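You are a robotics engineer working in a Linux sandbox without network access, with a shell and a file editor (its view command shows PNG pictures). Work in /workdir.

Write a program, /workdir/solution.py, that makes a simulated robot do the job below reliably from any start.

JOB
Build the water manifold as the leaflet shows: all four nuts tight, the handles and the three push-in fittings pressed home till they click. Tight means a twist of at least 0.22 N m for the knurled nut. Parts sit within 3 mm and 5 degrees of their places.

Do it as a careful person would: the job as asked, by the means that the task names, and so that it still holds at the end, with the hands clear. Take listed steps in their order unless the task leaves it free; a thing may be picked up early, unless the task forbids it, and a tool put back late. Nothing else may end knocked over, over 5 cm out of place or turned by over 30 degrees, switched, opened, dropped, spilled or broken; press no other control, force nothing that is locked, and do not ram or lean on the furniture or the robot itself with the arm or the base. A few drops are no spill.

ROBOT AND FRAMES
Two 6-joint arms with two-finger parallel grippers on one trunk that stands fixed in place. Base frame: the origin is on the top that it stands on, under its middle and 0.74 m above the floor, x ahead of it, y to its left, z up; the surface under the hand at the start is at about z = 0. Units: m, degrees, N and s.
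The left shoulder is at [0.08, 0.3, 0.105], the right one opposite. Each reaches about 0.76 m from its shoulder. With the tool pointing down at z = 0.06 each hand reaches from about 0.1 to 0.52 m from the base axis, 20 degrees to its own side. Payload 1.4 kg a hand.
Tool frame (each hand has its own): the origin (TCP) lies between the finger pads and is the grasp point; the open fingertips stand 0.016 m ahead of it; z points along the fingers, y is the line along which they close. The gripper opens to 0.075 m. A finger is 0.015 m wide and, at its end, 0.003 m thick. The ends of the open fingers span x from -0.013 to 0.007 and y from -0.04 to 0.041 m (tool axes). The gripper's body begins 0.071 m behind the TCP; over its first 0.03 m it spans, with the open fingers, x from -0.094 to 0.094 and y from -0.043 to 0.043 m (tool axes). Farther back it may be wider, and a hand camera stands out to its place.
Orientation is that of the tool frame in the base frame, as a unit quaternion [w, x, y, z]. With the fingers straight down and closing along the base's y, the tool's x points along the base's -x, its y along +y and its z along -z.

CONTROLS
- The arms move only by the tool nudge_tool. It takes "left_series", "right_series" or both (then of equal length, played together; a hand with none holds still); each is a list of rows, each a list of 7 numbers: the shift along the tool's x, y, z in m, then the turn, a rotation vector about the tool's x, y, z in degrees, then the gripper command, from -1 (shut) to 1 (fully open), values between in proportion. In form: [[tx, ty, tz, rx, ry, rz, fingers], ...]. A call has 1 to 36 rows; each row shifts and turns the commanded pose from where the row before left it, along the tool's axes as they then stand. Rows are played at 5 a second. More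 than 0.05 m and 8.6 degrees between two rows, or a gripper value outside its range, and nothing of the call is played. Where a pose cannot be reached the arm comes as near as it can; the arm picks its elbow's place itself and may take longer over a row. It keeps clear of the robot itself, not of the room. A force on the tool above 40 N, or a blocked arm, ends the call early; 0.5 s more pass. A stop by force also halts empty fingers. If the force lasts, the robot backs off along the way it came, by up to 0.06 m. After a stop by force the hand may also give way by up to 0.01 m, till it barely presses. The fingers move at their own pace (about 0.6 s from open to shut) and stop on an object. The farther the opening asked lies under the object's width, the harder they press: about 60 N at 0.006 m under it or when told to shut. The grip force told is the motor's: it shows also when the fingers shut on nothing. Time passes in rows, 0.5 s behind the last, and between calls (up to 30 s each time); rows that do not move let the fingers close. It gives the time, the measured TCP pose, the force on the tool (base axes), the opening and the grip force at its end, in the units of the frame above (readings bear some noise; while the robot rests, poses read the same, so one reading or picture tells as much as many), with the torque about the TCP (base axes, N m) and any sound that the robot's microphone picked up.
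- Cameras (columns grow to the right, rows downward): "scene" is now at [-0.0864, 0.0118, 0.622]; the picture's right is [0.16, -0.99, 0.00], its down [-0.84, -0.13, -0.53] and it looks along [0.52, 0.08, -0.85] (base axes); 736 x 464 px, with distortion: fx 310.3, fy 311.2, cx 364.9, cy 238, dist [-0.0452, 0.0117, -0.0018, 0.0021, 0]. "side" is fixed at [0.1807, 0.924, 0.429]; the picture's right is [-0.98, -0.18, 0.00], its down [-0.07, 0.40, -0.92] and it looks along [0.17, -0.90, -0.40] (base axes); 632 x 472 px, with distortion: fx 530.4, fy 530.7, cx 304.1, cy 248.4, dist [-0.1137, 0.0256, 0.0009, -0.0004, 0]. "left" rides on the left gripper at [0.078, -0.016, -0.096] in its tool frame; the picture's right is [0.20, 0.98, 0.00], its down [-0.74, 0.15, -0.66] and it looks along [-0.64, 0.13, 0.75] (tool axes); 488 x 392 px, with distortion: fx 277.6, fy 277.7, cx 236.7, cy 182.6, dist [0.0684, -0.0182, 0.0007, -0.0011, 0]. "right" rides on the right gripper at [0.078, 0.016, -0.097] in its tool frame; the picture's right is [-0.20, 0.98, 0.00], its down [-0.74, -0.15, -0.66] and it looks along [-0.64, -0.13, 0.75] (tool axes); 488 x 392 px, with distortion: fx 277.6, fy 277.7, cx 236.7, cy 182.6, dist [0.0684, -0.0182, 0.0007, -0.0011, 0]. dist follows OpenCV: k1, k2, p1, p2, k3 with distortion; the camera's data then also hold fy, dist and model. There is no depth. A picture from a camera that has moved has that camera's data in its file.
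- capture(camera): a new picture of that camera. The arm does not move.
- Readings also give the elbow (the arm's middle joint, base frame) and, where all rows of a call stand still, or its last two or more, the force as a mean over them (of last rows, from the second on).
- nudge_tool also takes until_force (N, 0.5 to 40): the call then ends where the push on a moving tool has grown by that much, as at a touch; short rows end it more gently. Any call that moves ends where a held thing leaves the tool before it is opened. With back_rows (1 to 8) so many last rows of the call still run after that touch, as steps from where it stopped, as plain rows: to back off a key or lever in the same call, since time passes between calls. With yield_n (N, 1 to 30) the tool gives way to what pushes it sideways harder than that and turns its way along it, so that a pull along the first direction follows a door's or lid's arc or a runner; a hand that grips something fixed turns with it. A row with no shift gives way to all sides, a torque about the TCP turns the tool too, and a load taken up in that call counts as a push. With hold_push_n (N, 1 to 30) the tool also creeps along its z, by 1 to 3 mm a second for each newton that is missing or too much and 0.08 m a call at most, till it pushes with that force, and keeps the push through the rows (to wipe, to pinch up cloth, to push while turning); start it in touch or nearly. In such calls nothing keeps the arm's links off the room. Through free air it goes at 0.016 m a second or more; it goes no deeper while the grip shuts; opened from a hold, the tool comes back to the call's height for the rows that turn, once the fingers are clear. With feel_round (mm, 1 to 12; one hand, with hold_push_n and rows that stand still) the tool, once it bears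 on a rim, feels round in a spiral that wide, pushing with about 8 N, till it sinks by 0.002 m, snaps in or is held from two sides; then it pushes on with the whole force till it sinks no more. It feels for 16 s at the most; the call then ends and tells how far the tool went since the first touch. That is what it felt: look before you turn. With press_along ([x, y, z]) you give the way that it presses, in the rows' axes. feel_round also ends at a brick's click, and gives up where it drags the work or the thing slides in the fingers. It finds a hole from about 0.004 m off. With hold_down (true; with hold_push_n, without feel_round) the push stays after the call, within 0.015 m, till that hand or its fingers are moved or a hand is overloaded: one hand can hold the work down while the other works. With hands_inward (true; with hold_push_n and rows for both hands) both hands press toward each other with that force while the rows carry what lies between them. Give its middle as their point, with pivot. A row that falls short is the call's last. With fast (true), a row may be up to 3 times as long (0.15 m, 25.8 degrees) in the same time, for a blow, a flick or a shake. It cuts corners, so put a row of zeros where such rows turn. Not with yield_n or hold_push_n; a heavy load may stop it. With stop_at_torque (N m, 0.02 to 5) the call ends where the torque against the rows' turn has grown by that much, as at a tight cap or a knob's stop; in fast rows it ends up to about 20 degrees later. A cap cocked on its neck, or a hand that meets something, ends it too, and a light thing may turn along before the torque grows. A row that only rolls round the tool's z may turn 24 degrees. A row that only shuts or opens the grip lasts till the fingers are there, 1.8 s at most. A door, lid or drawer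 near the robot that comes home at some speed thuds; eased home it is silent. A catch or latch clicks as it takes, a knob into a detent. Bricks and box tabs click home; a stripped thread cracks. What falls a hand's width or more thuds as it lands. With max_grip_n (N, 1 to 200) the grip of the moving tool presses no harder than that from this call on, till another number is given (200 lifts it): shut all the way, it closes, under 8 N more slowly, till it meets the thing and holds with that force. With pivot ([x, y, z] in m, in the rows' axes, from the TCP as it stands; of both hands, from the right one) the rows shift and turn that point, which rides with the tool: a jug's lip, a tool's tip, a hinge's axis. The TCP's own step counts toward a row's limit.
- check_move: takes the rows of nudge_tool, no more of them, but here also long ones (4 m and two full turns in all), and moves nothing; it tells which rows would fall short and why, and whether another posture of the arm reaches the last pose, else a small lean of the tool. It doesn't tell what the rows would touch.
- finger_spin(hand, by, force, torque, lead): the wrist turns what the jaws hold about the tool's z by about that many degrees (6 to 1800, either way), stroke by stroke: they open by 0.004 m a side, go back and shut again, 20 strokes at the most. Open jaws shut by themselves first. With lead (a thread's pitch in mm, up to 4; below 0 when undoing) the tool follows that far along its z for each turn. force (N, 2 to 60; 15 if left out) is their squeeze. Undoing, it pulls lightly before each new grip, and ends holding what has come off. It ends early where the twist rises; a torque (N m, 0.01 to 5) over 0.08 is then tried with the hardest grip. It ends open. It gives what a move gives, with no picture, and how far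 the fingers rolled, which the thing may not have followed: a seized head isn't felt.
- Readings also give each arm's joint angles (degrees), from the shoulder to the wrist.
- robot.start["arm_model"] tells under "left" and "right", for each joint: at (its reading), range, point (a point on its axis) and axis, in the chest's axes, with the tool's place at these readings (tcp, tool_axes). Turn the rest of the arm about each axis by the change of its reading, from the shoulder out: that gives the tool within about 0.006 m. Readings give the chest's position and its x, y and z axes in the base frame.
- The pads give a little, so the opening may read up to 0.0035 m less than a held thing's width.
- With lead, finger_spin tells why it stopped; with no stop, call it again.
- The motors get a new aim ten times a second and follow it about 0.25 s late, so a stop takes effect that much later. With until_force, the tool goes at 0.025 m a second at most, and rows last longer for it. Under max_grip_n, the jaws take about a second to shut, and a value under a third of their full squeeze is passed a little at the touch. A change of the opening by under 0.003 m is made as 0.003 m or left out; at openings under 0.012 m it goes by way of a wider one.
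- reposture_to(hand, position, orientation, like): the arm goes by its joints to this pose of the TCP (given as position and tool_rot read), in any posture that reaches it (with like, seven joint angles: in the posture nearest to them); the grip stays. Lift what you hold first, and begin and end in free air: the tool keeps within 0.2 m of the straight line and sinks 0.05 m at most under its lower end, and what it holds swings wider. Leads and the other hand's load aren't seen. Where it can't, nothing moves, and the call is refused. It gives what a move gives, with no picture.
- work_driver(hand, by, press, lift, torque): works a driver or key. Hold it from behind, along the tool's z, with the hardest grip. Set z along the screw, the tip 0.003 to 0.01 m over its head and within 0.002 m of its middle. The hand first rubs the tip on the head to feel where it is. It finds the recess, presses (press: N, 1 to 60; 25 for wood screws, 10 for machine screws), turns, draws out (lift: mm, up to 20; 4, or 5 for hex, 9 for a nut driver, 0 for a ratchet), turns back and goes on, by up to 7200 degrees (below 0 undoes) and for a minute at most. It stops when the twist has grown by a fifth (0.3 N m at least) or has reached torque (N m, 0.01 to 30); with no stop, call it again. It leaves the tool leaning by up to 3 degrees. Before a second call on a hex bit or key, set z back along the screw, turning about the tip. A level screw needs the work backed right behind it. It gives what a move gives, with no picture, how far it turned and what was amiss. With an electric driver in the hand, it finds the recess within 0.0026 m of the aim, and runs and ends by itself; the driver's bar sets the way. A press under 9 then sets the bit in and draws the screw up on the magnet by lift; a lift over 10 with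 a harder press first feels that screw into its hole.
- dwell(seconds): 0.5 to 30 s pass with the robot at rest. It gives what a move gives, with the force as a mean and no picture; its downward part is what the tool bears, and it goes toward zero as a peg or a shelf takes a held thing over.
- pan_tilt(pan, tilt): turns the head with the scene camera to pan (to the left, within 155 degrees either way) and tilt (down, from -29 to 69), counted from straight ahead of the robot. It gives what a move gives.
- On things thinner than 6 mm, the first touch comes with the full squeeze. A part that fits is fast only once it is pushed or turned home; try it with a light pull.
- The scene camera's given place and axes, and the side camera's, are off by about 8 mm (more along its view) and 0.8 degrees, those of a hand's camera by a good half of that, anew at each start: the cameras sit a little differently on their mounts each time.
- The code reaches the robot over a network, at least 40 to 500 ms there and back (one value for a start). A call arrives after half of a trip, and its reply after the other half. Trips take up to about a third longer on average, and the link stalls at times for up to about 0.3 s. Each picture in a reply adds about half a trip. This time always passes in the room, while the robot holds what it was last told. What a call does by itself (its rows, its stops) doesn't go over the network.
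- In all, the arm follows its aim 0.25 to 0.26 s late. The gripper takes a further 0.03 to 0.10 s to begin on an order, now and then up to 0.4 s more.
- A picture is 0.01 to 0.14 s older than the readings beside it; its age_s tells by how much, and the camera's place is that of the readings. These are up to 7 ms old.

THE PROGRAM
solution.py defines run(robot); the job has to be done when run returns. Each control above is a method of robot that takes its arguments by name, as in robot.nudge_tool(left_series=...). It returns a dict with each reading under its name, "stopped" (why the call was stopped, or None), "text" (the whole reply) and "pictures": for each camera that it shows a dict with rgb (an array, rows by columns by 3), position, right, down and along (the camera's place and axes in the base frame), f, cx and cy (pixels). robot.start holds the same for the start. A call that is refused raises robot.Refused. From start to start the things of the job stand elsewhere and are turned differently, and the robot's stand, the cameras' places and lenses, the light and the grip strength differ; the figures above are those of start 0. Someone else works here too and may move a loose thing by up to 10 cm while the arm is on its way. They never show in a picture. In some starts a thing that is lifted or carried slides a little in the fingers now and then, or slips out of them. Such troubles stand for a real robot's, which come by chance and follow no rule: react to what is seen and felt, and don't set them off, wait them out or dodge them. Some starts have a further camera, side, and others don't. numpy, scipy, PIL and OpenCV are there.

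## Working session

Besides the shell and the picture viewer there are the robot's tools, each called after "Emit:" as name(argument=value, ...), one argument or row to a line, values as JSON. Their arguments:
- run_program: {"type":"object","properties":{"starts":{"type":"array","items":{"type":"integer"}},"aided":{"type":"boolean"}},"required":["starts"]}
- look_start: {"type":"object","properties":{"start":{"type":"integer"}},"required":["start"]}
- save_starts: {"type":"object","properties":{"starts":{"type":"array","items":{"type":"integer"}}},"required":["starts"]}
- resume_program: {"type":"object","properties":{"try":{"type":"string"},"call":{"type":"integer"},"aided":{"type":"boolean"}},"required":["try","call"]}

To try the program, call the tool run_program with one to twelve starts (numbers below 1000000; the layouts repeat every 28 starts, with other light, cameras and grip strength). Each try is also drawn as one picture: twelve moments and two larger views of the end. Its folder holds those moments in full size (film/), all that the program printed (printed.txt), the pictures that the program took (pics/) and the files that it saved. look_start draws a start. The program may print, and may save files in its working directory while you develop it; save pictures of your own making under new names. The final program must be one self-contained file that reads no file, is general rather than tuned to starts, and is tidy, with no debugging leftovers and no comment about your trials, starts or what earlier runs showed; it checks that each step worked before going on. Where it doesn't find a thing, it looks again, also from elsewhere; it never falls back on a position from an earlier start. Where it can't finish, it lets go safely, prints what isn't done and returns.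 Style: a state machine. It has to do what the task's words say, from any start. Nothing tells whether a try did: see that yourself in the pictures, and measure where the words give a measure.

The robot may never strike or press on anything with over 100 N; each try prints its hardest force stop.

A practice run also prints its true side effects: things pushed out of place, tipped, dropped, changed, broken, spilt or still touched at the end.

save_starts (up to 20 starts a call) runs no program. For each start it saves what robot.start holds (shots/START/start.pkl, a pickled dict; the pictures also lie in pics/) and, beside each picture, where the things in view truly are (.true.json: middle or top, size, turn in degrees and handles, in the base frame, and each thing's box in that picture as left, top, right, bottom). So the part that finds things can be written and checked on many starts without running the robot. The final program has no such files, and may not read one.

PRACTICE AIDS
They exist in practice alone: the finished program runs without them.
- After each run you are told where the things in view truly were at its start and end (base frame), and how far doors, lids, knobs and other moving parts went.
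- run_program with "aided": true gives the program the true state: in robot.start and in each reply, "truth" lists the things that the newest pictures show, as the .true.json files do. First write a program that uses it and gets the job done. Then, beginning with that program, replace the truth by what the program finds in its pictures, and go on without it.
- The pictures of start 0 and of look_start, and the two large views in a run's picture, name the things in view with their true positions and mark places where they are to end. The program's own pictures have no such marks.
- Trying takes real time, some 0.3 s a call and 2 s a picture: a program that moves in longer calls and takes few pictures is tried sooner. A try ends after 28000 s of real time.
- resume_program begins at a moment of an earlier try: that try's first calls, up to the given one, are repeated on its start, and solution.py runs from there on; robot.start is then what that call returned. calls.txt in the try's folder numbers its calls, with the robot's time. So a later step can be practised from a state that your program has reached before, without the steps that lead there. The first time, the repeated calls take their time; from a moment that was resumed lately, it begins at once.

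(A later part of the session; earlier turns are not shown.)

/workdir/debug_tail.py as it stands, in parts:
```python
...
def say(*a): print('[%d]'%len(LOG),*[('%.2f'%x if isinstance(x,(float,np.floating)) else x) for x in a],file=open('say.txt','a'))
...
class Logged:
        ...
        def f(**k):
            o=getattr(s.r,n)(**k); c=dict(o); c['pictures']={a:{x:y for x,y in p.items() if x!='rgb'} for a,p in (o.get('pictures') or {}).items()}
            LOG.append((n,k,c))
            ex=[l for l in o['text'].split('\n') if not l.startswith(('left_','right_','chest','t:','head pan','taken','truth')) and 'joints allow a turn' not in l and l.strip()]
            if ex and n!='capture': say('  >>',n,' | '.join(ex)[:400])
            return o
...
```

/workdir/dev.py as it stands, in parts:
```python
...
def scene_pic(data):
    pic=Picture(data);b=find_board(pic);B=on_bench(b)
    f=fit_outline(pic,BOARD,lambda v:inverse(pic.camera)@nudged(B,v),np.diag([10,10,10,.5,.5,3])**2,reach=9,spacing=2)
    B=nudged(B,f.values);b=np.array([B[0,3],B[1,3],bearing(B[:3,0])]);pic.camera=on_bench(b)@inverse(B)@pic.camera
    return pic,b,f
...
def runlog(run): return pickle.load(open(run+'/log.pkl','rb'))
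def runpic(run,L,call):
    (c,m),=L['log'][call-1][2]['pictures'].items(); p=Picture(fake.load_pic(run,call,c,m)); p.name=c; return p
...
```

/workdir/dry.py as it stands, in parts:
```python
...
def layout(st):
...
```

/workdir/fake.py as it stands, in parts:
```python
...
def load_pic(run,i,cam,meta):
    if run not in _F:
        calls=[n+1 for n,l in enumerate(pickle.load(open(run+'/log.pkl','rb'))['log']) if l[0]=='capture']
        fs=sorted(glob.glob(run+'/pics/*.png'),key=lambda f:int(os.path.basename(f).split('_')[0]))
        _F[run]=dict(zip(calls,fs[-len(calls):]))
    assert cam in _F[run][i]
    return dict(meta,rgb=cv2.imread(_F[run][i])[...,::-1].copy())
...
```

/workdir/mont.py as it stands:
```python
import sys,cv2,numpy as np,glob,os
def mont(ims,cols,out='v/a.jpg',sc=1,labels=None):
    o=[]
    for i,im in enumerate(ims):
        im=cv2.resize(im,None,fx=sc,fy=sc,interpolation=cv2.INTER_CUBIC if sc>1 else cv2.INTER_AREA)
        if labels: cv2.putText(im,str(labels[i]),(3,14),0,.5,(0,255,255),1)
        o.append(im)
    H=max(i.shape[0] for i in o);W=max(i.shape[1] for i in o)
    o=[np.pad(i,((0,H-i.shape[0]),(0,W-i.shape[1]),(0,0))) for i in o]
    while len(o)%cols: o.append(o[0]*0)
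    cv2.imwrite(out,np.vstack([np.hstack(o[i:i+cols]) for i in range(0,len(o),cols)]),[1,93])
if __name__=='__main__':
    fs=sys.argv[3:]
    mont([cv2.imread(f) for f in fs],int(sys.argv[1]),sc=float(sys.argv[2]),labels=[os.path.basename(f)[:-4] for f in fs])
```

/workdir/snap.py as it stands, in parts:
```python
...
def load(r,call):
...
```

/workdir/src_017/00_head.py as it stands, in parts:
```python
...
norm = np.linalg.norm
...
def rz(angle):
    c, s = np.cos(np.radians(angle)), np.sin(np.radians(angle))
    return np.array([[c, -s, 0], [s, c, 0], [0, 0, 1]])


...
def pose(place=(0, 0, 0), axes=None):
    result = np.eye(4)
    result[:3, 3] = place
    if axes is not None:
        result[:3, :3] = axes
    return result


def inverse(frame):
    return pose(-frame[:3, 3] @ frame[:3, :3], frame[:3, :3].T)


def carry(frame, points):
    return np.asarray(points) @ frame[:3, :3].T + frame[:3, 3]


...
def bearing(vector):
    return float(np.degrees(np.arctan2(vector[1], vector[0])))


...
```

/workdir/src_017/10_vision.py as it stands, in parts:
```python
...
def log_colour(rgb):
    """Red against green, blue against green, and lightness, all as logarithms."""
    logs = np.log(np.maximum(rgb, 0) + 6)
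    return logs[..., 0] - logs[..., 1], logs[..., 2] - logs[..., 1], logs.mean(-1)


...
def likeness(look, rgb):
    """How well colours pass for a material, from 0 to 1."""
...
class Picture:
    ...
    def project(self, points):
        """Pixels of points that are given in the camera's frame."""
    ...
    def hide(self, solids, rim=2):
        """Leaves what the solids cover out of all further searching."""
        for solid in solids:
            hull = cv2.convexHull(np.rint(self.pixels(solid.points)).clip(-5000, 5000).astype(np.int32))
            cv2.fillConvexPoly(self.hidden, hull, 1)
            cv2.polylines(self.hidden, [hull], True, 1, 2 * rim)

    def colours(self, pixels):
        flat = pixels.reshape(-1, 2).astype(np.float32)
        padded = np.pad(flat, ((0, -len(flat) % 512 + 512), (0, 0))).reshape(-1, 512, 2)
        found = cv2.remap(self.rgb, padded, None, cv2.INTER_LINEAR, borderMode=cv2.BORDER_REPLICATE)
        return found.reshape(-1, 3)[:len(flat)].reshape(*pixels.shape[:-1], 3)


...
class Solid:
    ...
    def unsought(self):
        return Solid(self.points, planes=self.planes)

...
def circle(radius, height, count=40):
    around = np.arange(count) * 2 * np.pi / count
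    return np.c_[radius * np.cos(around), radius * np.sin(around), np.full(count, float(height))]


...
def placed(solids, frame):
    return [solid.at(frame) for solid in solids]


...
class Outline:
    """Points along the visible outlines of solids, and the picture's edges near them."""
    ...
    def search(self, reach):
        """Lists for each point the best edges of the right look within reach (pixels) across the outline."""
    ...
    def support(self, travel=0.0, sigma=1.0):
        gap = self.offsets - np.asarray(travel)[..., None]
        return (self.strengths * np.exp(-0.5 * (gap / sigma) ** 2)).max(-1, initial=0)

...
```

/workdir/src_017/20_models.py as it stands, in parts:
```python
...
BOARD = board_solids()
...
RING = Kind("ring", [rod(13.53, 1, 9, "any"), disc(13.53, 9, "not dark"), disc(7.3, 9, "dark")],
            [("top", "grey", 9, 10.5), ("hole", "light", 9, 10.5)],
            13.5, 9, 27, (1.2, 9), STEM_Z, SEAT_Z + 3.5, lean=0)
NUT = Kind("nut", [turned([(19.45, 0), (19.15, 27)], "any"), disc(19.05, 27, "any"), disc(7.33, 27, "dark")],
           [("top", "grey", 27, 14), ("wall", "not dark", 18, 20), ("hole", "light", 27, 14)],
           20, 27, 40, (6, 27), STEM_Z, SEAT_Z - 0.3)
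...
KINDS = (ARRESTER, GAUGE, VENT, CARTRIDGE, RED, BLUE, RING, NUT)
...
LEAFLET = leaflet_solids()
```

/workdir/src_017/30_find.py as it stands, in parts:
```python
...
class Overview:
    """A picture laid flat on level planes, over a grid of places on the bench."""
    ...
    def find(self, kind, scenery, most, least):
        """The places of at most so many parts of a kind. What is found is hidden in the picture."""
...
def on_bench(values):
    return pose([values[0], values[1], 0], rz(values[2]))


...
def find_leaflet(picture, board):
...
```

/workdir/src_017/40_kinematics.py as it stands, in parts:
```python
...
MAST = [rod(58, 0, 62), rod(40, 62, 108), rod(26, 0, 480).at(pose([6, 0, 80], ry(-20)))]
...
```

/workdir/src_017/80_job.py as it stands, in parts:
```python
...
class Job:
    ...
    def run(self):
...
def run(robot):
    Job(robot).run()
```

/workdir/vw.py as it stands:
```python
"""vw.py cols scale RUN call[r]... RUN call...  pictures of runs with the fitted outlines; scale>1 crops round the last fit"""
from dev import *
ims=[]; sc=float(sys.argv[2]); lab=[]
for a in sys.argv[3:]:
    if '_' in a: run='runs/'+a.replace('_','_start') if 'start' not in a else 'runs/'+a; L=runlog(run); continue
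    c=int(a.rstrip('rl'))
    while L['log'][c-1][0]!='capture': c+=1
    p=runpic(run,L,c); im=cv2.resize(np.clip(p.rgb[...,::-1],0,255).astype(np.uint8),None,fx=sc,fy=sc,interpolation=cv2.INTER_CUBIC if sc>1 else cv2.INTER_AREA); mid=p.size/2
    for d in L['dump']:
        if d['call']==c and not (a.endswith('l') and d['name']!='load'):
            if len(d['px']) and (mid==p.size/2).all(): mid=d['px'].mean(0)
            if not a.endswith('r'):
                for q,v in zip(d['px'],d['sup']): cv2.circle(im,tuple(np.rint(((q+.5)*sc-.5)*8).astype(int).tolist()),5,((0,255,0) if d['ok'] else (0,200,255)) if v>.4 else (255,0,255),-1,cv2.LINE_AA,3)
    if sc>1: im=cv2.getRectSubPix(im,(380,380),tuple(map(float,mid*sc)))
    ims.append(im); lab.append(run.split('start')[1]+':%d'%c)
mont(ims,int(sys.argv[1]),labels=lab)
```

View /workdir/v/a.jpg

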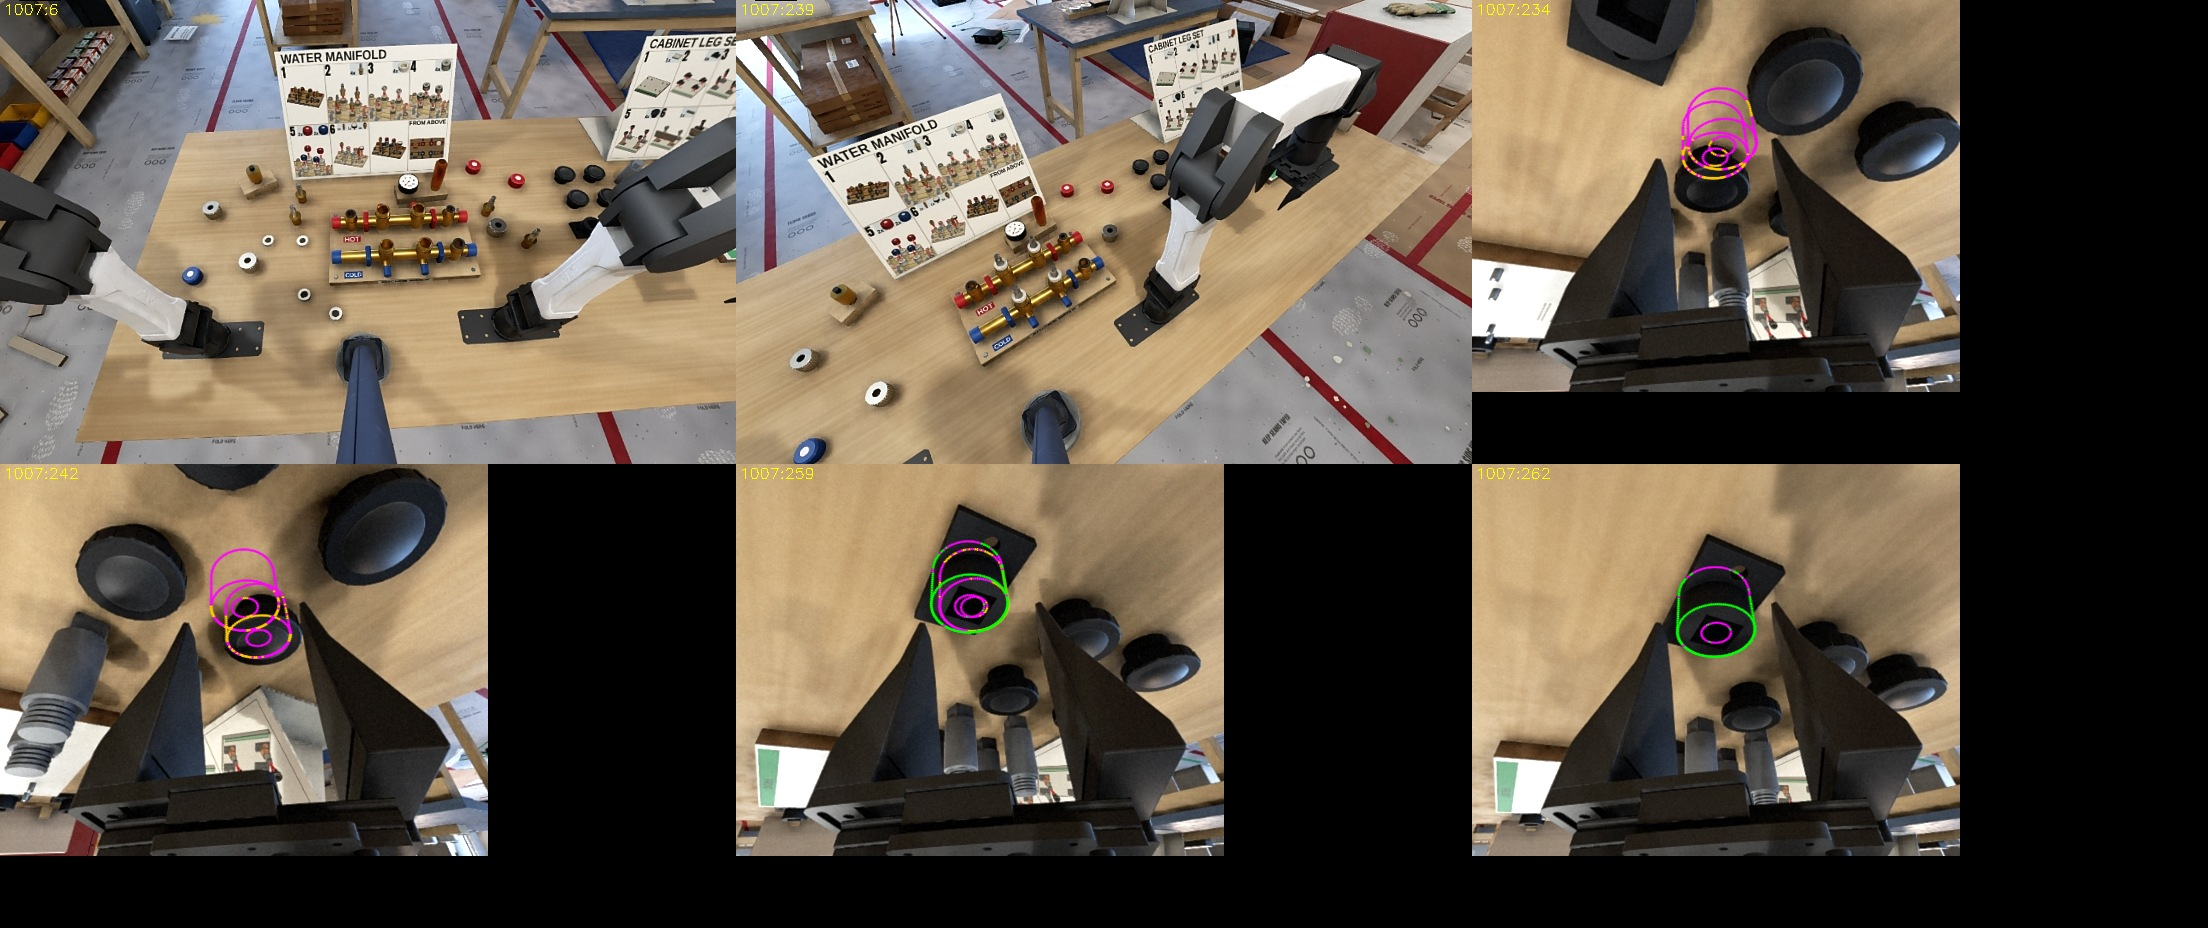

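```bash
cd /workdir
cat tr.py; sed -n 1,200p dev.py | cut -c1-170; ls runs/017_start1007 | head; python3 - <<'E'
import pickle
L=pickle.load(open('/workdir/runs/017_start1007/log.pkl','rb'))
print(L['dump'][5].keys())
E
```

```text
import json,glob,os
def truth(s):
    T={}
    for f in glob.glob(f'shots/{s}/pics/*.true.json'):
        for t in json.load(open(f))['things']:
            T[(t['name'],tuple(t.get('centre',t.get('top',[0]))))]=t
    return T
if __name__=='__main__':
    names=set()
    for s in range(28):
        if not os.path.exists(f'shots/{s}'): continue
        T=truth(s)
        names|={(k[0],tuple(t['size'])) for k,t in T.items()}
        if s in (0,2,12,26,19,21,23): print(s,len(T),' '.join(f"{k[0].split()[-1][0]}({k[1][0]*1000:.0f},{k[1][1]*1000:.0f})" for k in sorted(T)))
    print(names)
import os
os.environ['OMP_NUM_THREADS']=os.environ['OPENBLAS_NUM_THREADS']='1'
import glob as _g,pickle,json,os,time,sys
for _f in sorted(_g.glob('/workdir/src/*.py')): exec(compile(open(_f).read(),_f,'exec'))
from mont import mont
from ut import shots
import glob
np.set_printoptions(suppress=True,linewidth=200,precision=3)
def toolT(o,h):
    q=o[h+'_tool_rot']; return pose(1000*np.array(o[h+'_position']),Rotation.from_quat([q[1],q[2],q[3],q[0]]).as_matrix())
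def draw(pic,items,sc=2,crop=None):
    im=cv2.resize(np.clip(pic.rgb[...,::-1],0,255).astype(np.uint8),None,fx=sc,fy=sc,interpolation=cv2.INTER_CUBIC)
    for solids,view in items:
        o=Outline(pic,solids,view).search(3); s=o.support()
        for p,v in zip(o.pixels,s): cv2.circle(im,tuple(np.rint(((p+.5)*sc-.5)*8).astype(int).tolist()),8,(0,255,0) if v>.4 else (255,0,255),-1,cv2.LINE_AA,3)
    if crop is not None: im=im[int(crop[1]*sc):int(crop[3]*sc),int(crop[0]*sc):int(crop[2]*sc)]
    return im
def scene_pic(data):
    pic=Picture(data);b=find_board(pic);B=on_bench(b)
    f=fit_outline(pic,BOARD,lambda v:inverse(pic.camera)@nudged(B,v),np.diag([10,10,10,.5,.5,3])**2,reach=9,spacing=2)
    B=nudged(B,f.values);b=np.array([B[0,3],B[1,3],bearing(B[:3,0])]);pic.camera=on_bench(b)@inverse(B)@pic.camera
    return pic,b,f
def start_of(st): return pickle.load(open(f'shots/{st}/start.pkl','rb'))
STARTS=[s for s in range(28) if s!=22]
import fake
def debug_sight(*a): pass
def say(*a): pass
def runlog(run): return pickle.load(open(run+'/log.pkl','rb'))
def runpic(run,L,call):
    (c,m),=L['log'][call-1][2]['pictures'].items(); p=Picture(fake.load_pic(run,call,c,m)); p.name=c; return p
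def cell_of(st):
    import types
    b,l,P=pickle.load(open(f'/workdir/shots/{st}/layout.pkl','rb')); c=Cell(types.SimpleNamespace(start=start_of(st))); K={k.name:k for k in KINDS}
    c.belief.put('board',[1,1,1],b); c.leaflet=placed(LEAFLET,on_bench(l))
    for n,p in P:
        q=Part(K[n]); c.parts.append(q); c.put(q,pose(p),1)
        if q.kind.rest: c.holders[q.kind]=p
    return c
calls.txt
film
film.png
log.pkl
pics
printed.txt
say.txt
solution.py
dict_keys(['call', 'name', 'view', 'share', 'ok', 'px', 'sup'])
```

```bash
cd /workdir; cat > close0.py <<'E'
"""per-solid support and colours of accepted close sightings"""
from dev import *
import collections,multiprocessing as mp
K={k.name:k for k in KINDS}
def one(run):
    L=runlog(run); out=[]
    for d in L['dump']:
        if d['name'] in K and d['ok']:
            if 'scene' in L['log'][d['call']-1][2]['pictures']: continue
            p=runpic(run,L,d['call']); k=K[d['name']]
            o=Outline(p,k.solids,d['view'],2).search(3); s=o.support()
            per=[round(float(s[o.owners==i].mean()),2) for i in sorted(set(o.owners))]
            eye=inverse(d['view'])[:3,3]; cues=[]
            for where,look,z,r in k.cues:
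                if where=='hole': continue
                pts=circle(r,z,12) if where=='top' else np.array([rz(bearing(eye)+a)@[r,0,0]+[0,0,z] for a in range(-55,56,10)])
                c=p.colours(p.project(carry(d['view'],pts)))
                cues.append(round(float(likeness(look,c).mean()),2))
                if k is NUT or k is RING: cues.append(round(float(log_colour(c)[2].mean()),2))
            out.append((k.name,run[5:8]+'_'+run[14:]+' %d'%d['call'],round(float(d['share']),2),per,cues))
    return out
if __name__=='__main__':
    R=sum(mp.Pool(2).map(one,sorted(glob.glob('runs/01[467]_start*'))),[]); pickle.dump(R,open('close0.pkl','wb'))
E
time python3 close0.py; cat > t.py <<'E'
import pickle,numpy as np
R=pickle.load(open('close0.pkl','rb'))
for n in sorted({r[0] for r in R}):
    v=[r for r in R if r[0]==n]; print('==',n,len(v))
    print(' low share',[r[1:] for r in sorted(v,key=lambda r:r[2])[:3]])
    print(' low solid',[r[1:] for r in sorted(v,key=lambda r:min(r[3]))[:6 if n=='nut' else 3]])
    for i in range(len(v[0][4])): print(' cue',i,[(r[1],r[4][i]) for r in sorted(v,key=lambda r:r[4][i])[:9 if n=='nut' else 3]],'med',np.median([r[4][i] for r in v]))
E
python3 t.py | cut -c1-420
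```

```text
== arrester 60
 low share [('016_16 714', 0.77, [0.8, 0.64], [0.18, 0.9, 1.0]), ('016_24 807', 0.77, [0.8, 0.69], [0.74, 1.0, 0.79]), ('016_9 688', 0.78, [0.76, 0.8], [0.31, 0.9, 0.96])]
 low solid [('016_16 714', 0.77, [0.8, 0.64], [0.18, 0.9, 1.0]), ('016_24 807', 0.77, [0.8, 0.69], [0.74, 1.0, 0.79]), ('017_1004 723', 0.81, [0.85, 0.7], [0.31, 0.91, 1.0])]
 cue 0 [('014_47 763', 0.03), ('016_27 768', 0.04), ('016_35 804', 0.04)] med 0.545
 cue 1 [('014_50 733', 0.83), ('014_40 707', 0.84), ('014_47 763', 0.85)] med 0.945
 cue 2 [('017_1002 756', 0.5), ('017_1006 814', 0.51), ('016_54 782', 0.56)] med 0.915
== blue handle 176
 low share [('014_35 1033', 0.53, [0.74, 0.86], [1.0, 1.0]), ('014_50 636', 0.56, [0.71, 0.96], [1.0, 1.0]), ('014_35 723', 0.57, [0.83, 0.23], [0.93, 0.0])]
 low solid [('014_35 868', 0.57, [0.78, 0.05], [0.92, 0.0]), ('014_35 886', 0.57, [0.81, 0.06], [0.92, 0.0]), ('014_35 904', 0.59, [0.81, 0.06], [0.92, 0.0])]
 cue 0 [('017_1003 672', 0.44), ('016_27 484', 0.48), ('014_6 618', 0.57)] med 1.0
 cue 1 [('014_35 723', 0.0), ('014_35 758', 0.0), ('014_35 782', 0.0)] med 1.0
== cartridge 339
 low share [('016_30 125', 0.55, [0.67, 0.36, 0.69, 0.31, 0.41], [0.71, 0.87, 1.0]), ('016_30 111', 0.58, [0.54, 0.69, 0.44, 0.72, 0.71], [0.87, 0.96, 1.0]), ('017_1009 73', 0.58, [0.68, 0.46, 0.65, 0.52, 0.69], [0.99, 1.0, 1.0])]
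 low solid [('017_1003 26', 0.66, [0.77, 0.29, 0.87, 0.85, 0.64], [0.99, 1.0, 1.0]), ('016_30 78', 0.67, [0.31, 0.6, 0.66, 0.83, 0.79], [0.19, 0.5, 1.0]), ('016_30 125', 0.55, [0.67, 0.36, 0.69, 0.31, 0.41], [0.71, 0.87, 1.0])]
 cue 0 [('014_14 140', 0.18), ('016_30 78', 0.19), ('014_41 85', 0.32)] med 1.0
 cue 1 [('014_47 57', 0.23), ('014_11 107', 0.31), ('014_41 69', 0.44)] med 0.99
 cue 2 [('014_10 25', 1.0), ('014_10 27', 1.0), ('014_10 30', 1.0)] med 1.0
== gauge 60
 low share [('017_1006 787', 0.73, [0.53, 0.96], [1.0, 1.0, 1.0]), ('016_21 729', 0.74, [0.59, 0.96], [1.0, 1.0, 1.0]), ('017_1001 697', 0.75, [0.58, 0.98], [1.0, 1.0, 1.0])]
 low solid [('017_1006 787', 0.73, [0.53, 0.96], [1.0, 1.0, 1.0]), ('014_50 714', 0.76, [0.57, 0.98], [1.0, 1.0, 0.99]), ('016_21 726', 0.76, [0.58, 0.96], [1.0, 1.0, 0.97])]
 cue 0 [('014_14 753', 0.92), ('014_14 756', 0.93), ('016_16 690', 0.99)] med 1.0
 cue 1 [('016_18 694', 0.99), ('014_10 742', 1.0), ('014_10 745', 1.0)] med 1.0
 cue 2 [('014_40 679', 0.87), ('017_1010 677', 0.92), ('014_40 682', 0.93)] med 0.99
== nut 311
 low share [('014_47 245', 0.47, [0.47, 0.49], [0.95, 3.83, 0.44, 4.06]), ('016_24 391', 0.53, [0.38, 0.56, 0.99], [0.99, 4.84, 1.0, 4.72]), ('017_1004 316', 0.55, [0.43, 0.53, 0.99], [1.0, 4.83, 1.0, 4.75])]
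 low solid [('017_1007 259', 0.69, [0.71, 0.87, 0.09], [1.0, 3.83, 0.0, 2.92]), ('017_1007 262', 0.7, [0.7, 0.91, 0.13], [1.0, 3.62, 0.0, 3.06]), ('017_1007 414', 0.73, [0.71, 0.96, 0.14], [1.0, 4.2, 0.0, 2.37]), ('016_24 391', 0.53, [0.38, 0.56, 0.99], [0.99, 4.84, 1.0, 4.72]), ('017_1004 316', 0.55, [0.43, 0.53, 0.99], [1.0, 4.83, 1.0, 4.75]), ('017_1009 307', 0.56, [0.43, 0.57, 0.97], [1.0, 4.52, 1.0, 4.56])]
 cue 0 [('014_10 508', 0.31), ('016_10 386', 0.69), ('014_47 227', 0.7), ('014_10 505', 0.76), ('016_25 458', 0.78), ('016_10 383', 0.83), ('014_41 441', 0.85), ('014_41 438', 0.86), ('014_41 271', 0.89)] med 1.0
 cue 1 [('014_47 227', 3.34), ('017_1007 262', 3.62), ('014_47 233', 3.8), ('014_47 245', 3.83), ('017_1007 259', 3.83), ('014_47 240', 3.84), ('014_47 253', 3.89), ('014_47 230', 3.91), ('014_47 242', 3.93)] med 4.55
 cue 2 [('017_1007 259', 0.0), ('017_1007 262', 0.0), ('017_1007 414', 0.0), ('014_47 253', 0.17), ('014_47 227', 0.36), ('014_47 233', 0.44), ('014_47 245', 0.44), ('014_47 240', 0.51), ('014_47 230', 0.56)] med 0.98
 cue 3 [('017_1007 414', 2.37), ('017_1007 259', 2.92), ('017_1007 262', 3.06), ('014_47 227', 3.31), ('014_47 253', 3.64), ('014_47 233', 3.86), ('014_47 240', 4.03), ('014_47 230', 4.04), ('014_47 245', 4.06)] med 4.44
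== red handle 165
 low share [('014_11 547', 0.47, [0.55], [0.75, 1.0]), ('014_41 597', 0.51, [0.58], [1.0, 1.0]), ('014_11 550', 0.52, [0.57], [1.0, 1.0])]
 low solid [('016_54 594', 0.78, [0.88, 0.41], [0.55, 1.0]), ('017_1006 635', 0.8, [0.89, 0.45], [0.68, 1.0]), ('014_54 589', 0.58, [0.86, 0.46], [0.62, 1.0])]
 cue 0 [('017_1002 590', 0.1), ('016_10 582', 0.11), ('016_54 594', 0.55)] med 1.0
 cue 1 [('014_11 545', 0.0), ('014_41 592', 0.97), ('014_10 586', 1.0)] med 1.0
== ring 324
 low share [('017_1008 124', 0.55, [0.67, 0.17, 0.95], [1.0, 4.62]), ('017_1008 177', 0.58, [0.82, 0.18, 0.79], [1.0, 4.45]), ('017_1009 203', 0.61, [0.54, 0.54, 0.87], [0.93, 4.82])]
 low solid [('017_1008 124', 0.55, [0.67, 0.17, 0.95], [1.0, 4.62]), ('017_1008 177', 0.58, [0.82, 0.18, 0.79], [1.0, 4.45]), ('016_35 154', 0.62, [0.82, 0.25, 0.88], [1.0, 4.49])]
 cue 0 [('014_47 182', 0.38), ('017_1011 140', 0.67), ('017_1009 180', 0.76)] med 1.0
 cue 1 [('016_18 178', 4.14), ('014_47 133', 4.25), ('014_47 182', 4.31)] med 5.23
== vent 63
 low share [('017_1008 651', 0.76, [0.65, 0.82, 0.96], [1.0, 1.0, 1.0]), ('016_35 746', 0.8, [0.71, 0.83, 0.97], [0.79, 0.98, 1.0]), ('016_54 729', 0.8, [0.67, 0.9, 0.99], [0.83, 0.96, 1.0])]
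 low solid [('017_1008 651', 0.76, [0.65, 0.82, 0.96], [1.0, 1.0, 1.0]), ('016_54 729', 0.8, [0.67, 0.9, 0.99], [0.83, 0.96, 1.0]), ('017_1008 648', 0.81, [0.67, 0.97, 0.93], [0.89, 1.0, 1.0])]
 cue 0 [('016_54 724', 0.21), ('016_24 748', 0.22), ('016_16 662', 0.23)] med 0.68
 cue 1 [('016_54 724', 0.75), ('017_1000 663', 0.76), ('014_14 718', 0.78)] med 0.95
 cue 2 [('014_10 702', 1.0), ('014_10 705', 1.0), ('014_14 718', 1.0)] med 1.0
real	0m19.820s
user	0m27.425s
sys	0m1.328s
```

```bash
cd /workdir; cat > t.py <<'E'
import pickle,numpy as np
R=pickle.load(open('close0.pkl','rb'))
for n in sorted({r[0] for r in R}):
    v=[r for r in R if r[0]==n and not r[1].startswith(('014_35','014_47'))]
    print(n,[(r[1],r[3][-1]) for r in sorted(v,key=lambda r:r[3][-1])[:6]])
E
python3 t.py; cat > head0.py <<'E'
"""scores of true and false detections in head pictures"""
from dev import *
import multiprocessing as mp
def one(run):
    st=int(run.split('start')[1])%28
    if st==22: return []
    b,l,P=pickle.load(open(f'shots/{st}/layout.pkl','rb')); L=runlog(run); out=[]
    c=[i for i,x in enumerate(L['log'],1) if x[0]=='capture'][0]
    (cam,m),=L['log'][c-1][2]['pictures'].items(); pic,bb,f=scene_pic(fake.load_pic(run,c,cam,m))
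    T=on_bench(b)@inverse(on_bench(bb)); view=Overview(pic,(-150,-650),(820,650),3.0)
    pic.hide(placed(BOARD,on_bench(bb)),2); lf=find_leaflet(pic,bb)
    sc=[s.unsought() for s in placed(BOARD,on_bench(bb))+(placed(LEAFLET,on_bench(lf)) if lf is not None else []) if s.planes is not None]+MAST
    for k in KINDS:
        n=sum(p[0]==k.name for p in P); h=pic.hidden.copy(); view.scores=[]; pl=view.find(k,sc,n+2,0.3); pic.hidden=h
        for _,s,p in view.scores:
            q=carry(T,[*p,0]); ok=any(a==k.name and norm(q[:2]-x[:2])<22 for a,x in P)
            if ok: pic.hide(placed(k.solids,pose([*p,k.rest])),1)
            out.append((k.name,run[5:8]+'_'+run[14:],ok,round(float(s),2),carry(inverse(on_bench(b)),q)[:2].round().astype(int).tolist()))
    return out
if __name__=='__main__':
    R=sum(mp.Pool(2).map(one,sorted(glob.glob('runs/01[1467]_start*'))),[])
    for k in KINDS:
        t=sorted(r[3] for r in R if r[0]==k.name and r[2]); f=sorted([r for r in R if r[0]==k.name and not r[2]],key=lambda r:-r[3])
        print(k.name,len(t),'true low',t[:12],'med',t[len(t)//2]); print('    false',len(f),[(r[1],r[3],r[4]) for r in f[:9]])
E
time python3 head0.py | cut -c1-400;  python3 vw.py 3 1 016_24 391 017_1004 316 017_1008 124
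```

```text
arrester [('016_16 714', 0.64), ('016_24 807', 0.69), ('017_1004 723', 0.7), ('016_35 807', 0.75), ('017_1011 742', 0.76), ('014_10 768', 0.77)]
blue handle [('016_27 484', 0.54), ('017_1008 624', 0.8), ('017_1008 597', 0.81), ('017_1010 629', 0.81), ('014_10 681', 0.83), ('017_1002 617', 0.83)]
cartridge [('017_1009 93', 0.35), ('014_54 27', 0.36), ('016_30 125', 0.41), ('016_30 238', 0.41), ('014_14 99', 0.46), ('014_14 137', 0.49)]
gauge [('017_1003 724', 0.73), ('016_25 672', 0.76), ('017_1005 682', 0.78), ('016_9 668', 0.82), ('016_10 689', 0.83), ('014_6 682', 0.85)]
nut [('017_1007 259', 0.09), ('017_1007 262', 0.13), ('017_1007 414', 0.14), ('014_54 476', 0.86), ('016_35 358', 0.87), ('016_25 458', 0.88)]
red handle [('016_54 594', 0.41), ('017_1006 635', 0.45), ('014_54 589', 0.46), ('014_50 506', 0.51), ('017_1002 518', 0.52), ('014_11 547', 0.55)]
ring [('014_40 188', 0.66), ('016_24 235', 0.69), ('017_1011 140', 0.7), ('014_30 186', 0.71), ('014_54 213', 0.71), ('016_27 191', 0.71)]
vent [('016_25 644', 0.78), ('017_1005 652', 0.79), ('014_6 649', 0.84), ('016_54 726', 0.85), ('016_35 743', 0.86), ('016_25 647', 0.87)]
arrester 60 true low [0.31, 0.31, 0.31, 0.33, 0.33, 0.42, 0.42, 0.46, 0.48, 0.51, 0.51, 0.54] med 0.9
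    false 7 [('017_1001', 0.54, [196, -54]), ('017_1011', 0.49, [193, -39]), ('017_1008', 0.42, [179, -153]), ('011_3', 0.4, [195, -39]), ('016_9', 0.37, [193, -61]), ('011_0', 0.35, [181, -154]), ('016_21', 0.35, [199, -54])]
gauge 46 true low [0.55, 0.56, 0.56, 0.57, 0.57, 0.58, 0.58, 0.58, 0.58, 0.59, 0.59, 0.59] med 0.63
    false 18 [('017_1003', 0.5, [149, -429]), ('017_1003', 0.5, [70, -428]), ('017_1004', 0.49, [70, -431]), ('016_9', 0.48, [71, -438]), ('017_1004', 0.48, [71, -510]), ('011_17', 0.47, [70, -431]), ('011_19', 0.46, [151, -431]), ('014_15', 0.46, [71, -436]), ('011_19', 0.45, [72, -432])]
vent 53 true low [0.3, 0.4, 0.4, 0.41, 0.42, 0.47, 0.53, 0.67, 0.76, 0.76, 0.82, 0.82] med 0.9
    false 50 [('014_6', 0.51, [-69, -271]), ('014_47', 0.49, [-86, -238]), ('014_6', 0.46, [-62, -280]), ('017_1000', 0.45, [45, -199]), ('014_11', 0.44, [100, -270]), ('011_3', 0.42, [-37, -224]), ('016_10', 0.41, [77, 211]), ('016_10', 0.41, [104, -234]), ('016_20', 0.4, [45, -200])]
cartridge 193 true low [0.31, 0.31, 0.32, 0.33, 0.33, 0.36, 0.36, 0.43, 0.43, 0.66, 0.66, 0.67] med 0.79
    false 16 [('016_16', 0.46, [184, 225]), ('014_6', 0.4, [-44, -304]), ('017_1000', 0.4, [73, -217]), ('011_23', 0.38, [205, 216]), ('017_1009', 0.38, [201, 274]), ('014_54', 0.37, [34, -241]), ('011_3', 0.36, [180, 195]), ('017_1009', 0.36, [187, 279]), ('017_1011', 0.36, [190, 188])]
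red handle 84 true low [0.74, 0.83, 0.85, 0.85, 0.86, 0.87, 0.88, 0.88, 0.89, 0.89, 0.89, 0.9] med 0.95
    false 0 []
blue handle 95 true low [0.32, 0.33, 0.34, 0.34, 0.35, 0.41, 0.44, 0.47, 0.57, 0.69, 0.73, 0.73] med 0.94
    false 1 [('016_20', 0.41, [-115, 460])]
ring 184 true low [0.83, 0.84, 0.86, 0.86, 0.87, 0.87, 0.87, 0.87, 0.88, 0.88, 0.89, 0.89] med 0.94
    false 92 [('011_26', 0.52, [-99, -260]), ('011_3', 0.52, [173, 426]), ('014_54', 0.52, [-110, -329]), ('017_1006', 0.52, [-102, -263]), ('011_3', 0.51, [229, 314]), ('016_54', 0.5, [-109, -329]), ('016_35', 0.49, [82, 440]), ('017_1000', 0.49, [121, 449]), ('011_0', 0.48, [84, 385])]
nut 181 true low [0.58, 0.6, 0.62, 0.64, 0.64, 0.65, 0.66, 0.67, 0.67, 0.68, 0.68, 0.69] med 0.87
    false 95 [('017_1007', 0.59, [76, -513]), ('011_13', 0.51, [5, -420]), ('011_7', 0.5, [4, -419]), ('014_47', 0.49, [67, -516]), ('017_1010', 0.49, [92, -497]), ('014_47', 0.48, [-158, -221]), ('016_18', 0.47, [217, 267]), ('017_1007', 0.47, [-6, -433]), ('017_1007', 0.47, [93, -517])]
real	1m47.791s
user	3m20.235s
sys	0m1.871s
```

View /workdir/v/a.jpg

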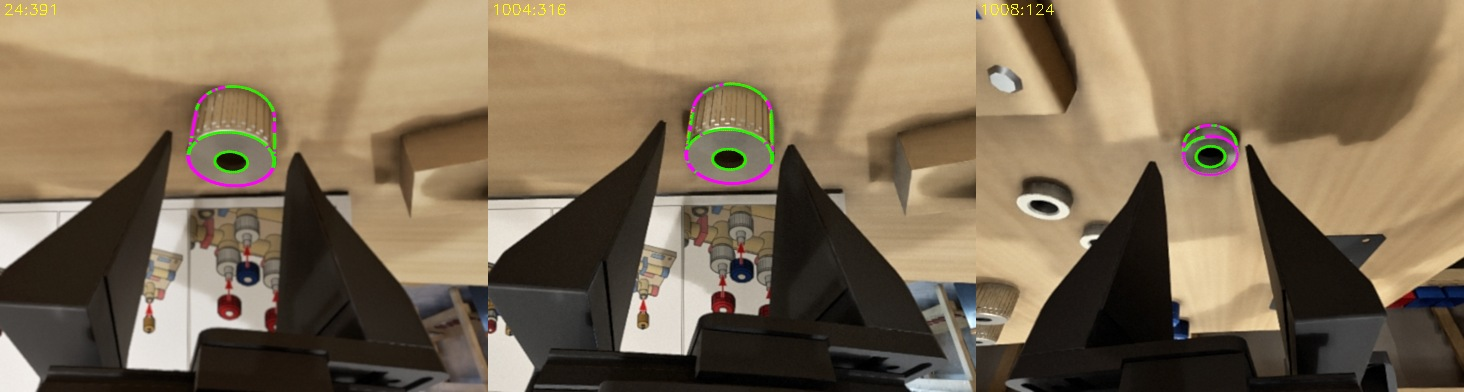

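```bash
cd /workdir; grep -n "STATE insert right red" -B3 -A9 runs/017_start1003/say.txt | grep -v "wide\|see load" | cut -c1-185 | head -42; grep -n "TROUBLE the part does not go" -B9 runs/017_start1009/say.txt | grep -v "wide\|see load" | cut -c1-185; cat > t.py <<'E'
import re,glob,collections
C=collections.Counter()
for f in sorted(glob.glob('runs/01[467]_start*/say.txt')):
    st=None;seq=[]
    for l in open(f):
        m=re.search(r'STATE (\w+) (\w+) (\w+)',l)
        if m:
            if st and st[0]=='insert': C[st[1],''.join(seq)]+=1
            st=(m.group(1),m.group(3));seq=[]
        m=re.search(r'\] +(down|shaken|stirred|TROUBLE)',l)
        if m: seq.append({'down':'|','shaken':'s','stirred':'O','TROUBLE':'X'}[m.group(1)])
print(sorted(C.items()))
E
python3 t.py
```

```text
783-[543]   see board ok 0.83 n288 vis0.22 m1 [ 0.1 -0.   0.3  0.  -0.1  0. ]
784-[543]   align [ 0.5 -0.4] hold [-0.7 -0.3 -0.2  0.  -1.1  0.1]
785:[543] STATE insert right red handle (hot pipe, left) t 1451.10
786-[544]   down 115 low [ 355.8 -160.4  120.2] tilt [ 0.1 -0.1] lag [-0.6 -0.6  5.7  0.1  0.1  0.1] F [1.9, 0.7, 5.6] T [0.04, 0.04, -0.02] open 36.60 59.90
787-[545]   shaken low [ 355.7 -160.4  119.9] tilt [-0.6 -0.3] lag [-0.9 -0.6  5.4  0.3 -0.6  0.1] F [-1.4, -0.9, 2.8] T [0.04, 0.01, 0.02] open 36.60 60.40
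788-[546]   shaken low [ 355.9 -160.7  120.1] tilt [-0.6 -0.2] lag [-0.7 -0.9  5.6  0.2 -0.6  0.1] F [1.1, 1.5, 5.1] T [-0.07, 0.07, -0.03] open 36.60 59.80
789-[548]   stirred low [ 355.7 -160.   120.1] tilt [-0.5 -0.2] lag [-0.8 -0.2  5.6  0.3 -0.5 -0. ] F [0.4, -1.1, 3.2] T [0.0, 0.08, 0.0] open 36.60 59.90
790-[548] TROUBLE the part does not go down
791-[548] STATE recover right red handle (hot pipe, left) t 1469.40
792-[551] STATE survey right red handle (hot pipe, left) t 1474.50
793-[555]   see board ok 0.60 n254 vis0.57 m0 [-0.2 -0.2 -0.4 -0.1  0.  -0.1]
794-[555]   locate [539.9 -86.8  -1.7] 0.97
--
815-[562]   see board ok 0.83 n293 vis0.21 m0 [-0.  -0.1  0.   0.  -0.1  0. ]
816-[562]   align [-0.4  0.3] hold [-0.6 -0.3 -0.2 -0.2 -1.3  0.1]
817:[562] STATE insert right red handle (hot pipe, left) t 1506.20
818-[563]   down 115 low [ 355.7 -160.1  120.3] tilt [-0.2 -0.2] lag [-0.9 -0.2  5.8  0.2 -0.2  0. ] F [1.7, 2.4, 5.1] T [-0.1, 0.01, -0.04] open 36.60 59.60
819-[564]   shaken low [ 355.6 -159.8  120.2] tilt [-0.4 -0.3] lag [-1.1  0.1  5.7  0.3 -0.4  0.1] F [-2.4, -0.8, 1.8] T [0.01, -0.01, 0.02] open 36.60 60.20
820-[565]   shaken low [ 355.7 -160.   120. ] tilt [-0.5 -0.5] lag [-0.9 -0.1  5.6  0.5 -0.5  0. ] F [-0.8, -0.1, 4.0] T [-0.03, 0.02, 0.05] open 36.60 60.20
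821-[567]   stirred low [ 355.6 -159.6  119.9] tilt [-0.6 -0.5] lag [-1.   0.3  5.5  0.5 -0.6 -0.1] F [-0.2, -0.2, 3.7] T [0.0, 0.04, -0.02] open 36.60 59.80
822-[567] TROUBLE the part does not go down
823-[567] STATE recover right red handle (hot pipe, left) t 1524.20
824-[570] STATE survey right red handle (hot pipe, left) t 1529.20
825-[574]   see board ok 0.61 n255 vis0.57 m0 [-0.2 -0.1 -0.6 -0.   0.  -0.1]
826-[574]   locate [539.6 -86.7  -1.8] 0.97
--
863-[589]   see board ok 0.83 n291 vis0.23 m1 [-0.3  0.1  0.   0.  -0.1  0. ]
864-[589]   align [1.2 0.4] hold [-0.5 -0.4 -0.2 -0.3 -1.4  0.1]
865:[589] STATE insert right red handle (hot pipe, left) t 1573.20
866-[590]   down 115 low [ 357.6 -159.4  114.8] tilt [0. 0.] lag [ 0.9  0.8  0.2 -0.   0.   0. ] F [4.4, 2.3, 1.8] T [-0.06, 0.11, -0.03] open 36.60 59.40
867-[591]   down 107 low [ 357.5 -159.5  109.9] tilt [-0.3 -0.1] lag [ 0.7  0.6  2.9  0.2 -0.3  0. ] F [2.8, 0.7, 2.8] T [-0.04, 0.03, -0.01] open 36.60 59.90
868-[591] STATE press right red handle (hot pipe, left) t 1577.10
869-[592]   pressed 14 low [ 356.8 -159.1  107.8] tilt [ 0.  -0.1] lag [10.5  6.5 25.1  2.8 -5.1  0.2] F [0.9, 0.2, 13.5] T [-0.02, 0.08, 0.08] open 36.60 59.80
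870-[593]   >> nudge_tool heard: snap
871-[593]   pressed 22 low [ 356.5 -159.2  106. ] tilt [0.4 0.3] lag [17.7 10.5 37.7  4.2 -7.9  0.1] F [-1.6, -2.5, 16.7] T [0.11, -0.04, 0.07] open 36.60 60.10
872-[594]   eased low [ 357.5 -158.9  108.9] tilt [-0.3 -0.1] lag [ 0.   0.6 -0.9 -0.   0.  -0. ] F [7.1, 3.0, 3.8] T [0.12, 0.32, 0.02] open 36.60 58.90
873-[594] STATE release right red handle (hot pipe, left) t 1583.70
874-[597] STATE inspect right red handle (hot pipe, left) t 1588.50
--
910-[621]   see board ok 0.78 n276 vis0.32 m0 [ 0.  -0.1 -0.1 -0.   0.1  0. ]
911-[621]   align [ 0.4 -0.5] hold [-0.3 -0.7 -0.  -1.3 -0.8  0.2]
912:[621] STATE insert right red handle (hot pipe, right) t 1643.10
753-[594]   see board ok 0.68 n337 vis0.30 m1 [-0.  -0.  -0.1 -0.   0.1 -0.1]
754-[594]   align [-0.1  0.2] hold [-0.7 -0.4  1.1  0.2 -1.2  0. ]
755-[594] STATE insert right red handle (hot pipe, right) t 1625.60
756-[595]   down 115 low [ 352.5 -142.4  120.3] tilt [-0.4 -0.1] lag [-1.  -1.1  5.6  0.1 -0.4 -0.1] F [1.2, 1.7, 4.1] T [0.02, 0.02, 0.01] open 36.80 50.40
757-[596]   shaken low [ 352.3 -141.9  120.3] tilt [-0.3 -0.2] lag [-1.2 -0.6  5.6  0.2 -0.3 -0. ] F [-1.0, -1.3, 1.9] T [0.03, -0.05, 0.01] open 36.80 49.80
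758-[597]   shaken low [ 352.6 -142.4  120.3] tilt [-0.6 -0.4] lag [-0.9 -1.1  5.5  0.4 -0.6  0.2] F [0.3, 1.0, 3.3] T [-0.02, -0.07, -0.02] open 36.80 49.70
759-[599]   stirred low [ 352.9 -142.   120.3] tilt [-0.5 -0.2] lag [-0.6 -0.7  5.5  0.2 -0.5  0.1] F [-2.3, -1.5, 2.4] T [0.04, -0.05, 0.0] open 36.80 49.40
760:[599] TROUBLE the part does not go down
[(('arrester', '|s|'), 1), (('arrester', '||'), 28), (('blue', '|ss|'), 1), (('blue', '|s|'), 4), (('blue', '||'), 57), (('cartridge', '|s|'), 2), (('cartridge', '||'), 142), (('gauge', '||'), 30), (('nut', '|ssOX'), 7), (('nut', '||'), 139), (('nut', '||s'), 1), (('red', '|ssOX'), 4), (('red', '|ssO|'), 3), (('red', '||'), 63), (('ring', '|s|'), 1), (('ring', '||'), 143), (('vent', '||'), 30)]
```

```bash
cd /workdir; cat > t.py <<'E'
import re,glob,collections,numpy as np
R=[]
for f in sorted(glob.glob('runs/01[146]_start*/say.txt')):
    st=None;seq=[];Y={};z=None
    for l in open(f):
        m=re.search(r'STATE (\w+) (\w+) (\w+)',l)
        if m:
            if st and st[0]=='insert' and st[1] in('red','blue') and len(Y)==2: R.append((''.join(seq),(Y['handle'][0]-Y['cartridge'][0]),Y['handle'][1][:2]-Y['cartridge'][1][:2],z,f[5:17],st[1],l[:6],Y['handle'][2],Y['cartridge'][2]))
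            st=(m.group(1),m.group(3));seq=[];z=None
            if st[0]=='align': Y={}
        m=re.search(r'truth valve (handle|cartridge) \[(.*?)\] yaw (\S+) tilt (\S+)',l)
        if m and st[0]=='align': Y[m.group(1)]=(float(m.group(3)),np.array(m.group(2).split(),float),m.group(4))
        m=re.search(r'\] +(down|shaken|stirred|TROUBLE)',l)
        if m: seq.append({'down':'|','shaken':'s','stirred':'O','TROUBLE':'X'}[m.group(1)])
        m=re.search(r'down \d+ low \[(.*?)\]',l)
        if m and z is None: z=float(m.group(1).split()[2])
S=[r for r in R if r[3]>118.5]; G=[r for r in R if r[3]<=118.5]
for r in S: print(r)
for per in (22.5,30,36,45,60,90):
    f=lambda V: np.mean([np.exp(2j*np.pi*r[1]/per) for r in V])
    print(per,'stuck',round(abs(f(S)),2),round(np.angle(f(S))*per/2/np.pi,1),'free',round(abs(f(G)),2),len(S),len(G))
print(collections.Counter(round(float(np.linalg.norm(r[2])),1) for r in G))
E
python3 t.py | cut -c1-160; sed -n 826,864p runs/017_start1003/say.txt | grep "STATE\|align\|carried" | cut -c1-150
```

```text
('|ssX', -40.0, array([-2.,  0.]), 120.3, '011_start23/', 'red', '[579] ', '1', '0')
('|s|', 7.0, array([-1.,  0.]), 120.8, '014_start14/', 'blue', '[682] ', '1', '0')
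('|ssOX', 28.0, array([-1.,  0.]), 120.7, '014_start35/', 'red', '[603] ', '1', '0')
('|ssO|', -9.0, array([ 0., -1.]), 120.7, '014_start40/', 'red', '[591] ', '1', '0')
('|s|', -32.0, array([-2.,  1.]), 120.5, '014_start6/s', 'blue', '[599] ', '0', '0')
('|s|', 144.0, array([-3.,  1.]), 120.5, '016_start18/', 'blue', '[650] ', '0', '0')
('|ssO|', -46.0, array([-2.,  0.]), 119.6, '016_start24/', 'red', '[680] ', '1', '0')
22.5 stuck 0.39 8.0 free 0.06 7 105
30 stuck 0.35 -6.6 free 0.08 7 105
36 stuck 0.5 -3.5 free 0.06 7 105
45 stuck 0.36 4.9 free 0.08 7 105
60 stuck 0.47 20.6 free 0.11 7 105
90 stuck 0.32 -39.4 free 0.05 7 105
Counter({1.0: 48, 0.0: 26, 1.4: 21, 2.2: 5, 2.0: 5})
[574] STATE calibrate right red handle (hot pipe, left) t 1541.20
[574] STATE choose right red handle (hot pipe, left) t 1541.20
[574] STATE carry right red handle (hot pipe, left) t 1541.20
[577]   carried [-0.6 -0.4 -0.2 -0.3 -1.4  0.1]
[577] STATE align right red handle (hot pipe, left) t 1554.90
[579]   align [0.5 0.1] hold [-0.6 -0.4 -0.2 -0.3 -1.4  0.1]
[581]   align [-1.  -1.4] hold [-0.5 -0.4 -0.2 -0.3 -1.4  0.1]
[583]   align [1.7 0.6] hold [-0.5 -0.4 -0.2 -0.3 -1.5  0.1]
[585]   align [-1.1  1.2] hold [-0.5 -0.4 -0.3 -0.3 -1.4  0.1]
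[587]   align [-1.3 -0.8] hold [-0.5 -0.4 -0.3 -0.3 -1.5  0.1]
[589]   align [1.2 0.4] hold [-0.5 -0.4 -0.2 -0.3 -1.4  0.1]
```

```bash
cd /workdir; cat > t.py <<'E'
import re,glob,collections,numpy as np
R=collections.defaultdict(list)
N={'red':'handle','blue':'handle','nut':'nut','ring':'ring'}
for f in sorted(glob.glob('runs/01[46]_start*/say.txt')):
    st=None;Y={};e=None
    for l in open(f):
        m=re.search(r'STATE (\w+) (\w+) (\w+)',l)
        if m: st=m.groups(); e=None
        m=re.search(r'align \[(.*?)\] hold \[(.*?)\]',l)
        if m: e=np.array(m.group(1).split(),float); h=np.array(m.group(2).split(),float); Y={}
        m=re.search(r'truth \w+ (\w+) \[(.*?)\]',l)
        if m and st[0]=='align' and st[2] in N and e is not None:
            p=np.array(m.group(2).split(),float)
            if m.group(1)=='cartridge' or p[2]>125: Y[m.group(1)]=p
            if 'cartridge' in Y and N[st[2]] in Y:
                c=Y['cartridge'][:2]; u=c-[60,300 if st[1]=='left' else -300]; u/=np.linalg.norm(u); d=Y[N[st[2]]][:2]-c-e
                R[st[2],st[1]].append([d@u,u[0]*d[1]-u[1]*d[0],*h]); e=None
for k,v in sorted(R.items()): print(k,len(v),np.mean(v,0).round(2),np.std(v,0)[:2].round(2))
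E
python3 t.py
```

```text
('blue', 'left') 84 [-0.7  -0.49 -0.22  0.51  0.45  0.12 -0.71  0.02] [0.52 0.42]
('blue', 'right') 36 [-0.65 -0.09 -0.06 -0.42  0.2  -0.4  -0.46 -0.03] [0.56 0.55]
('nut', 'left') 108 [ 1.19 -0.12 -0.17  0.1   0.56 -0.37 -0.09  0.04] [0.64 0.67]
('nut', 'right') 178 [ 1.1  -0.13  0.22 -0.15  0.05  0.15 -0.13  0.01] [0.63 0.51]
('red', 'right') 136 [-0.59  0.37 -0.25 -0.42  0.84  0.15 -0.78  0.01] [0.56 0.45]
('ring', 'left') 87 [-0.4  -0.17  0.16  0.54  0.66  0.52 -1.18  0.01] [0.82 0.52]
('ring', 'right') 207 [-0.85  0.32  0.32 -0.51  0.6   0.04 -1.33 -0.01] [0.53 0.49]
```

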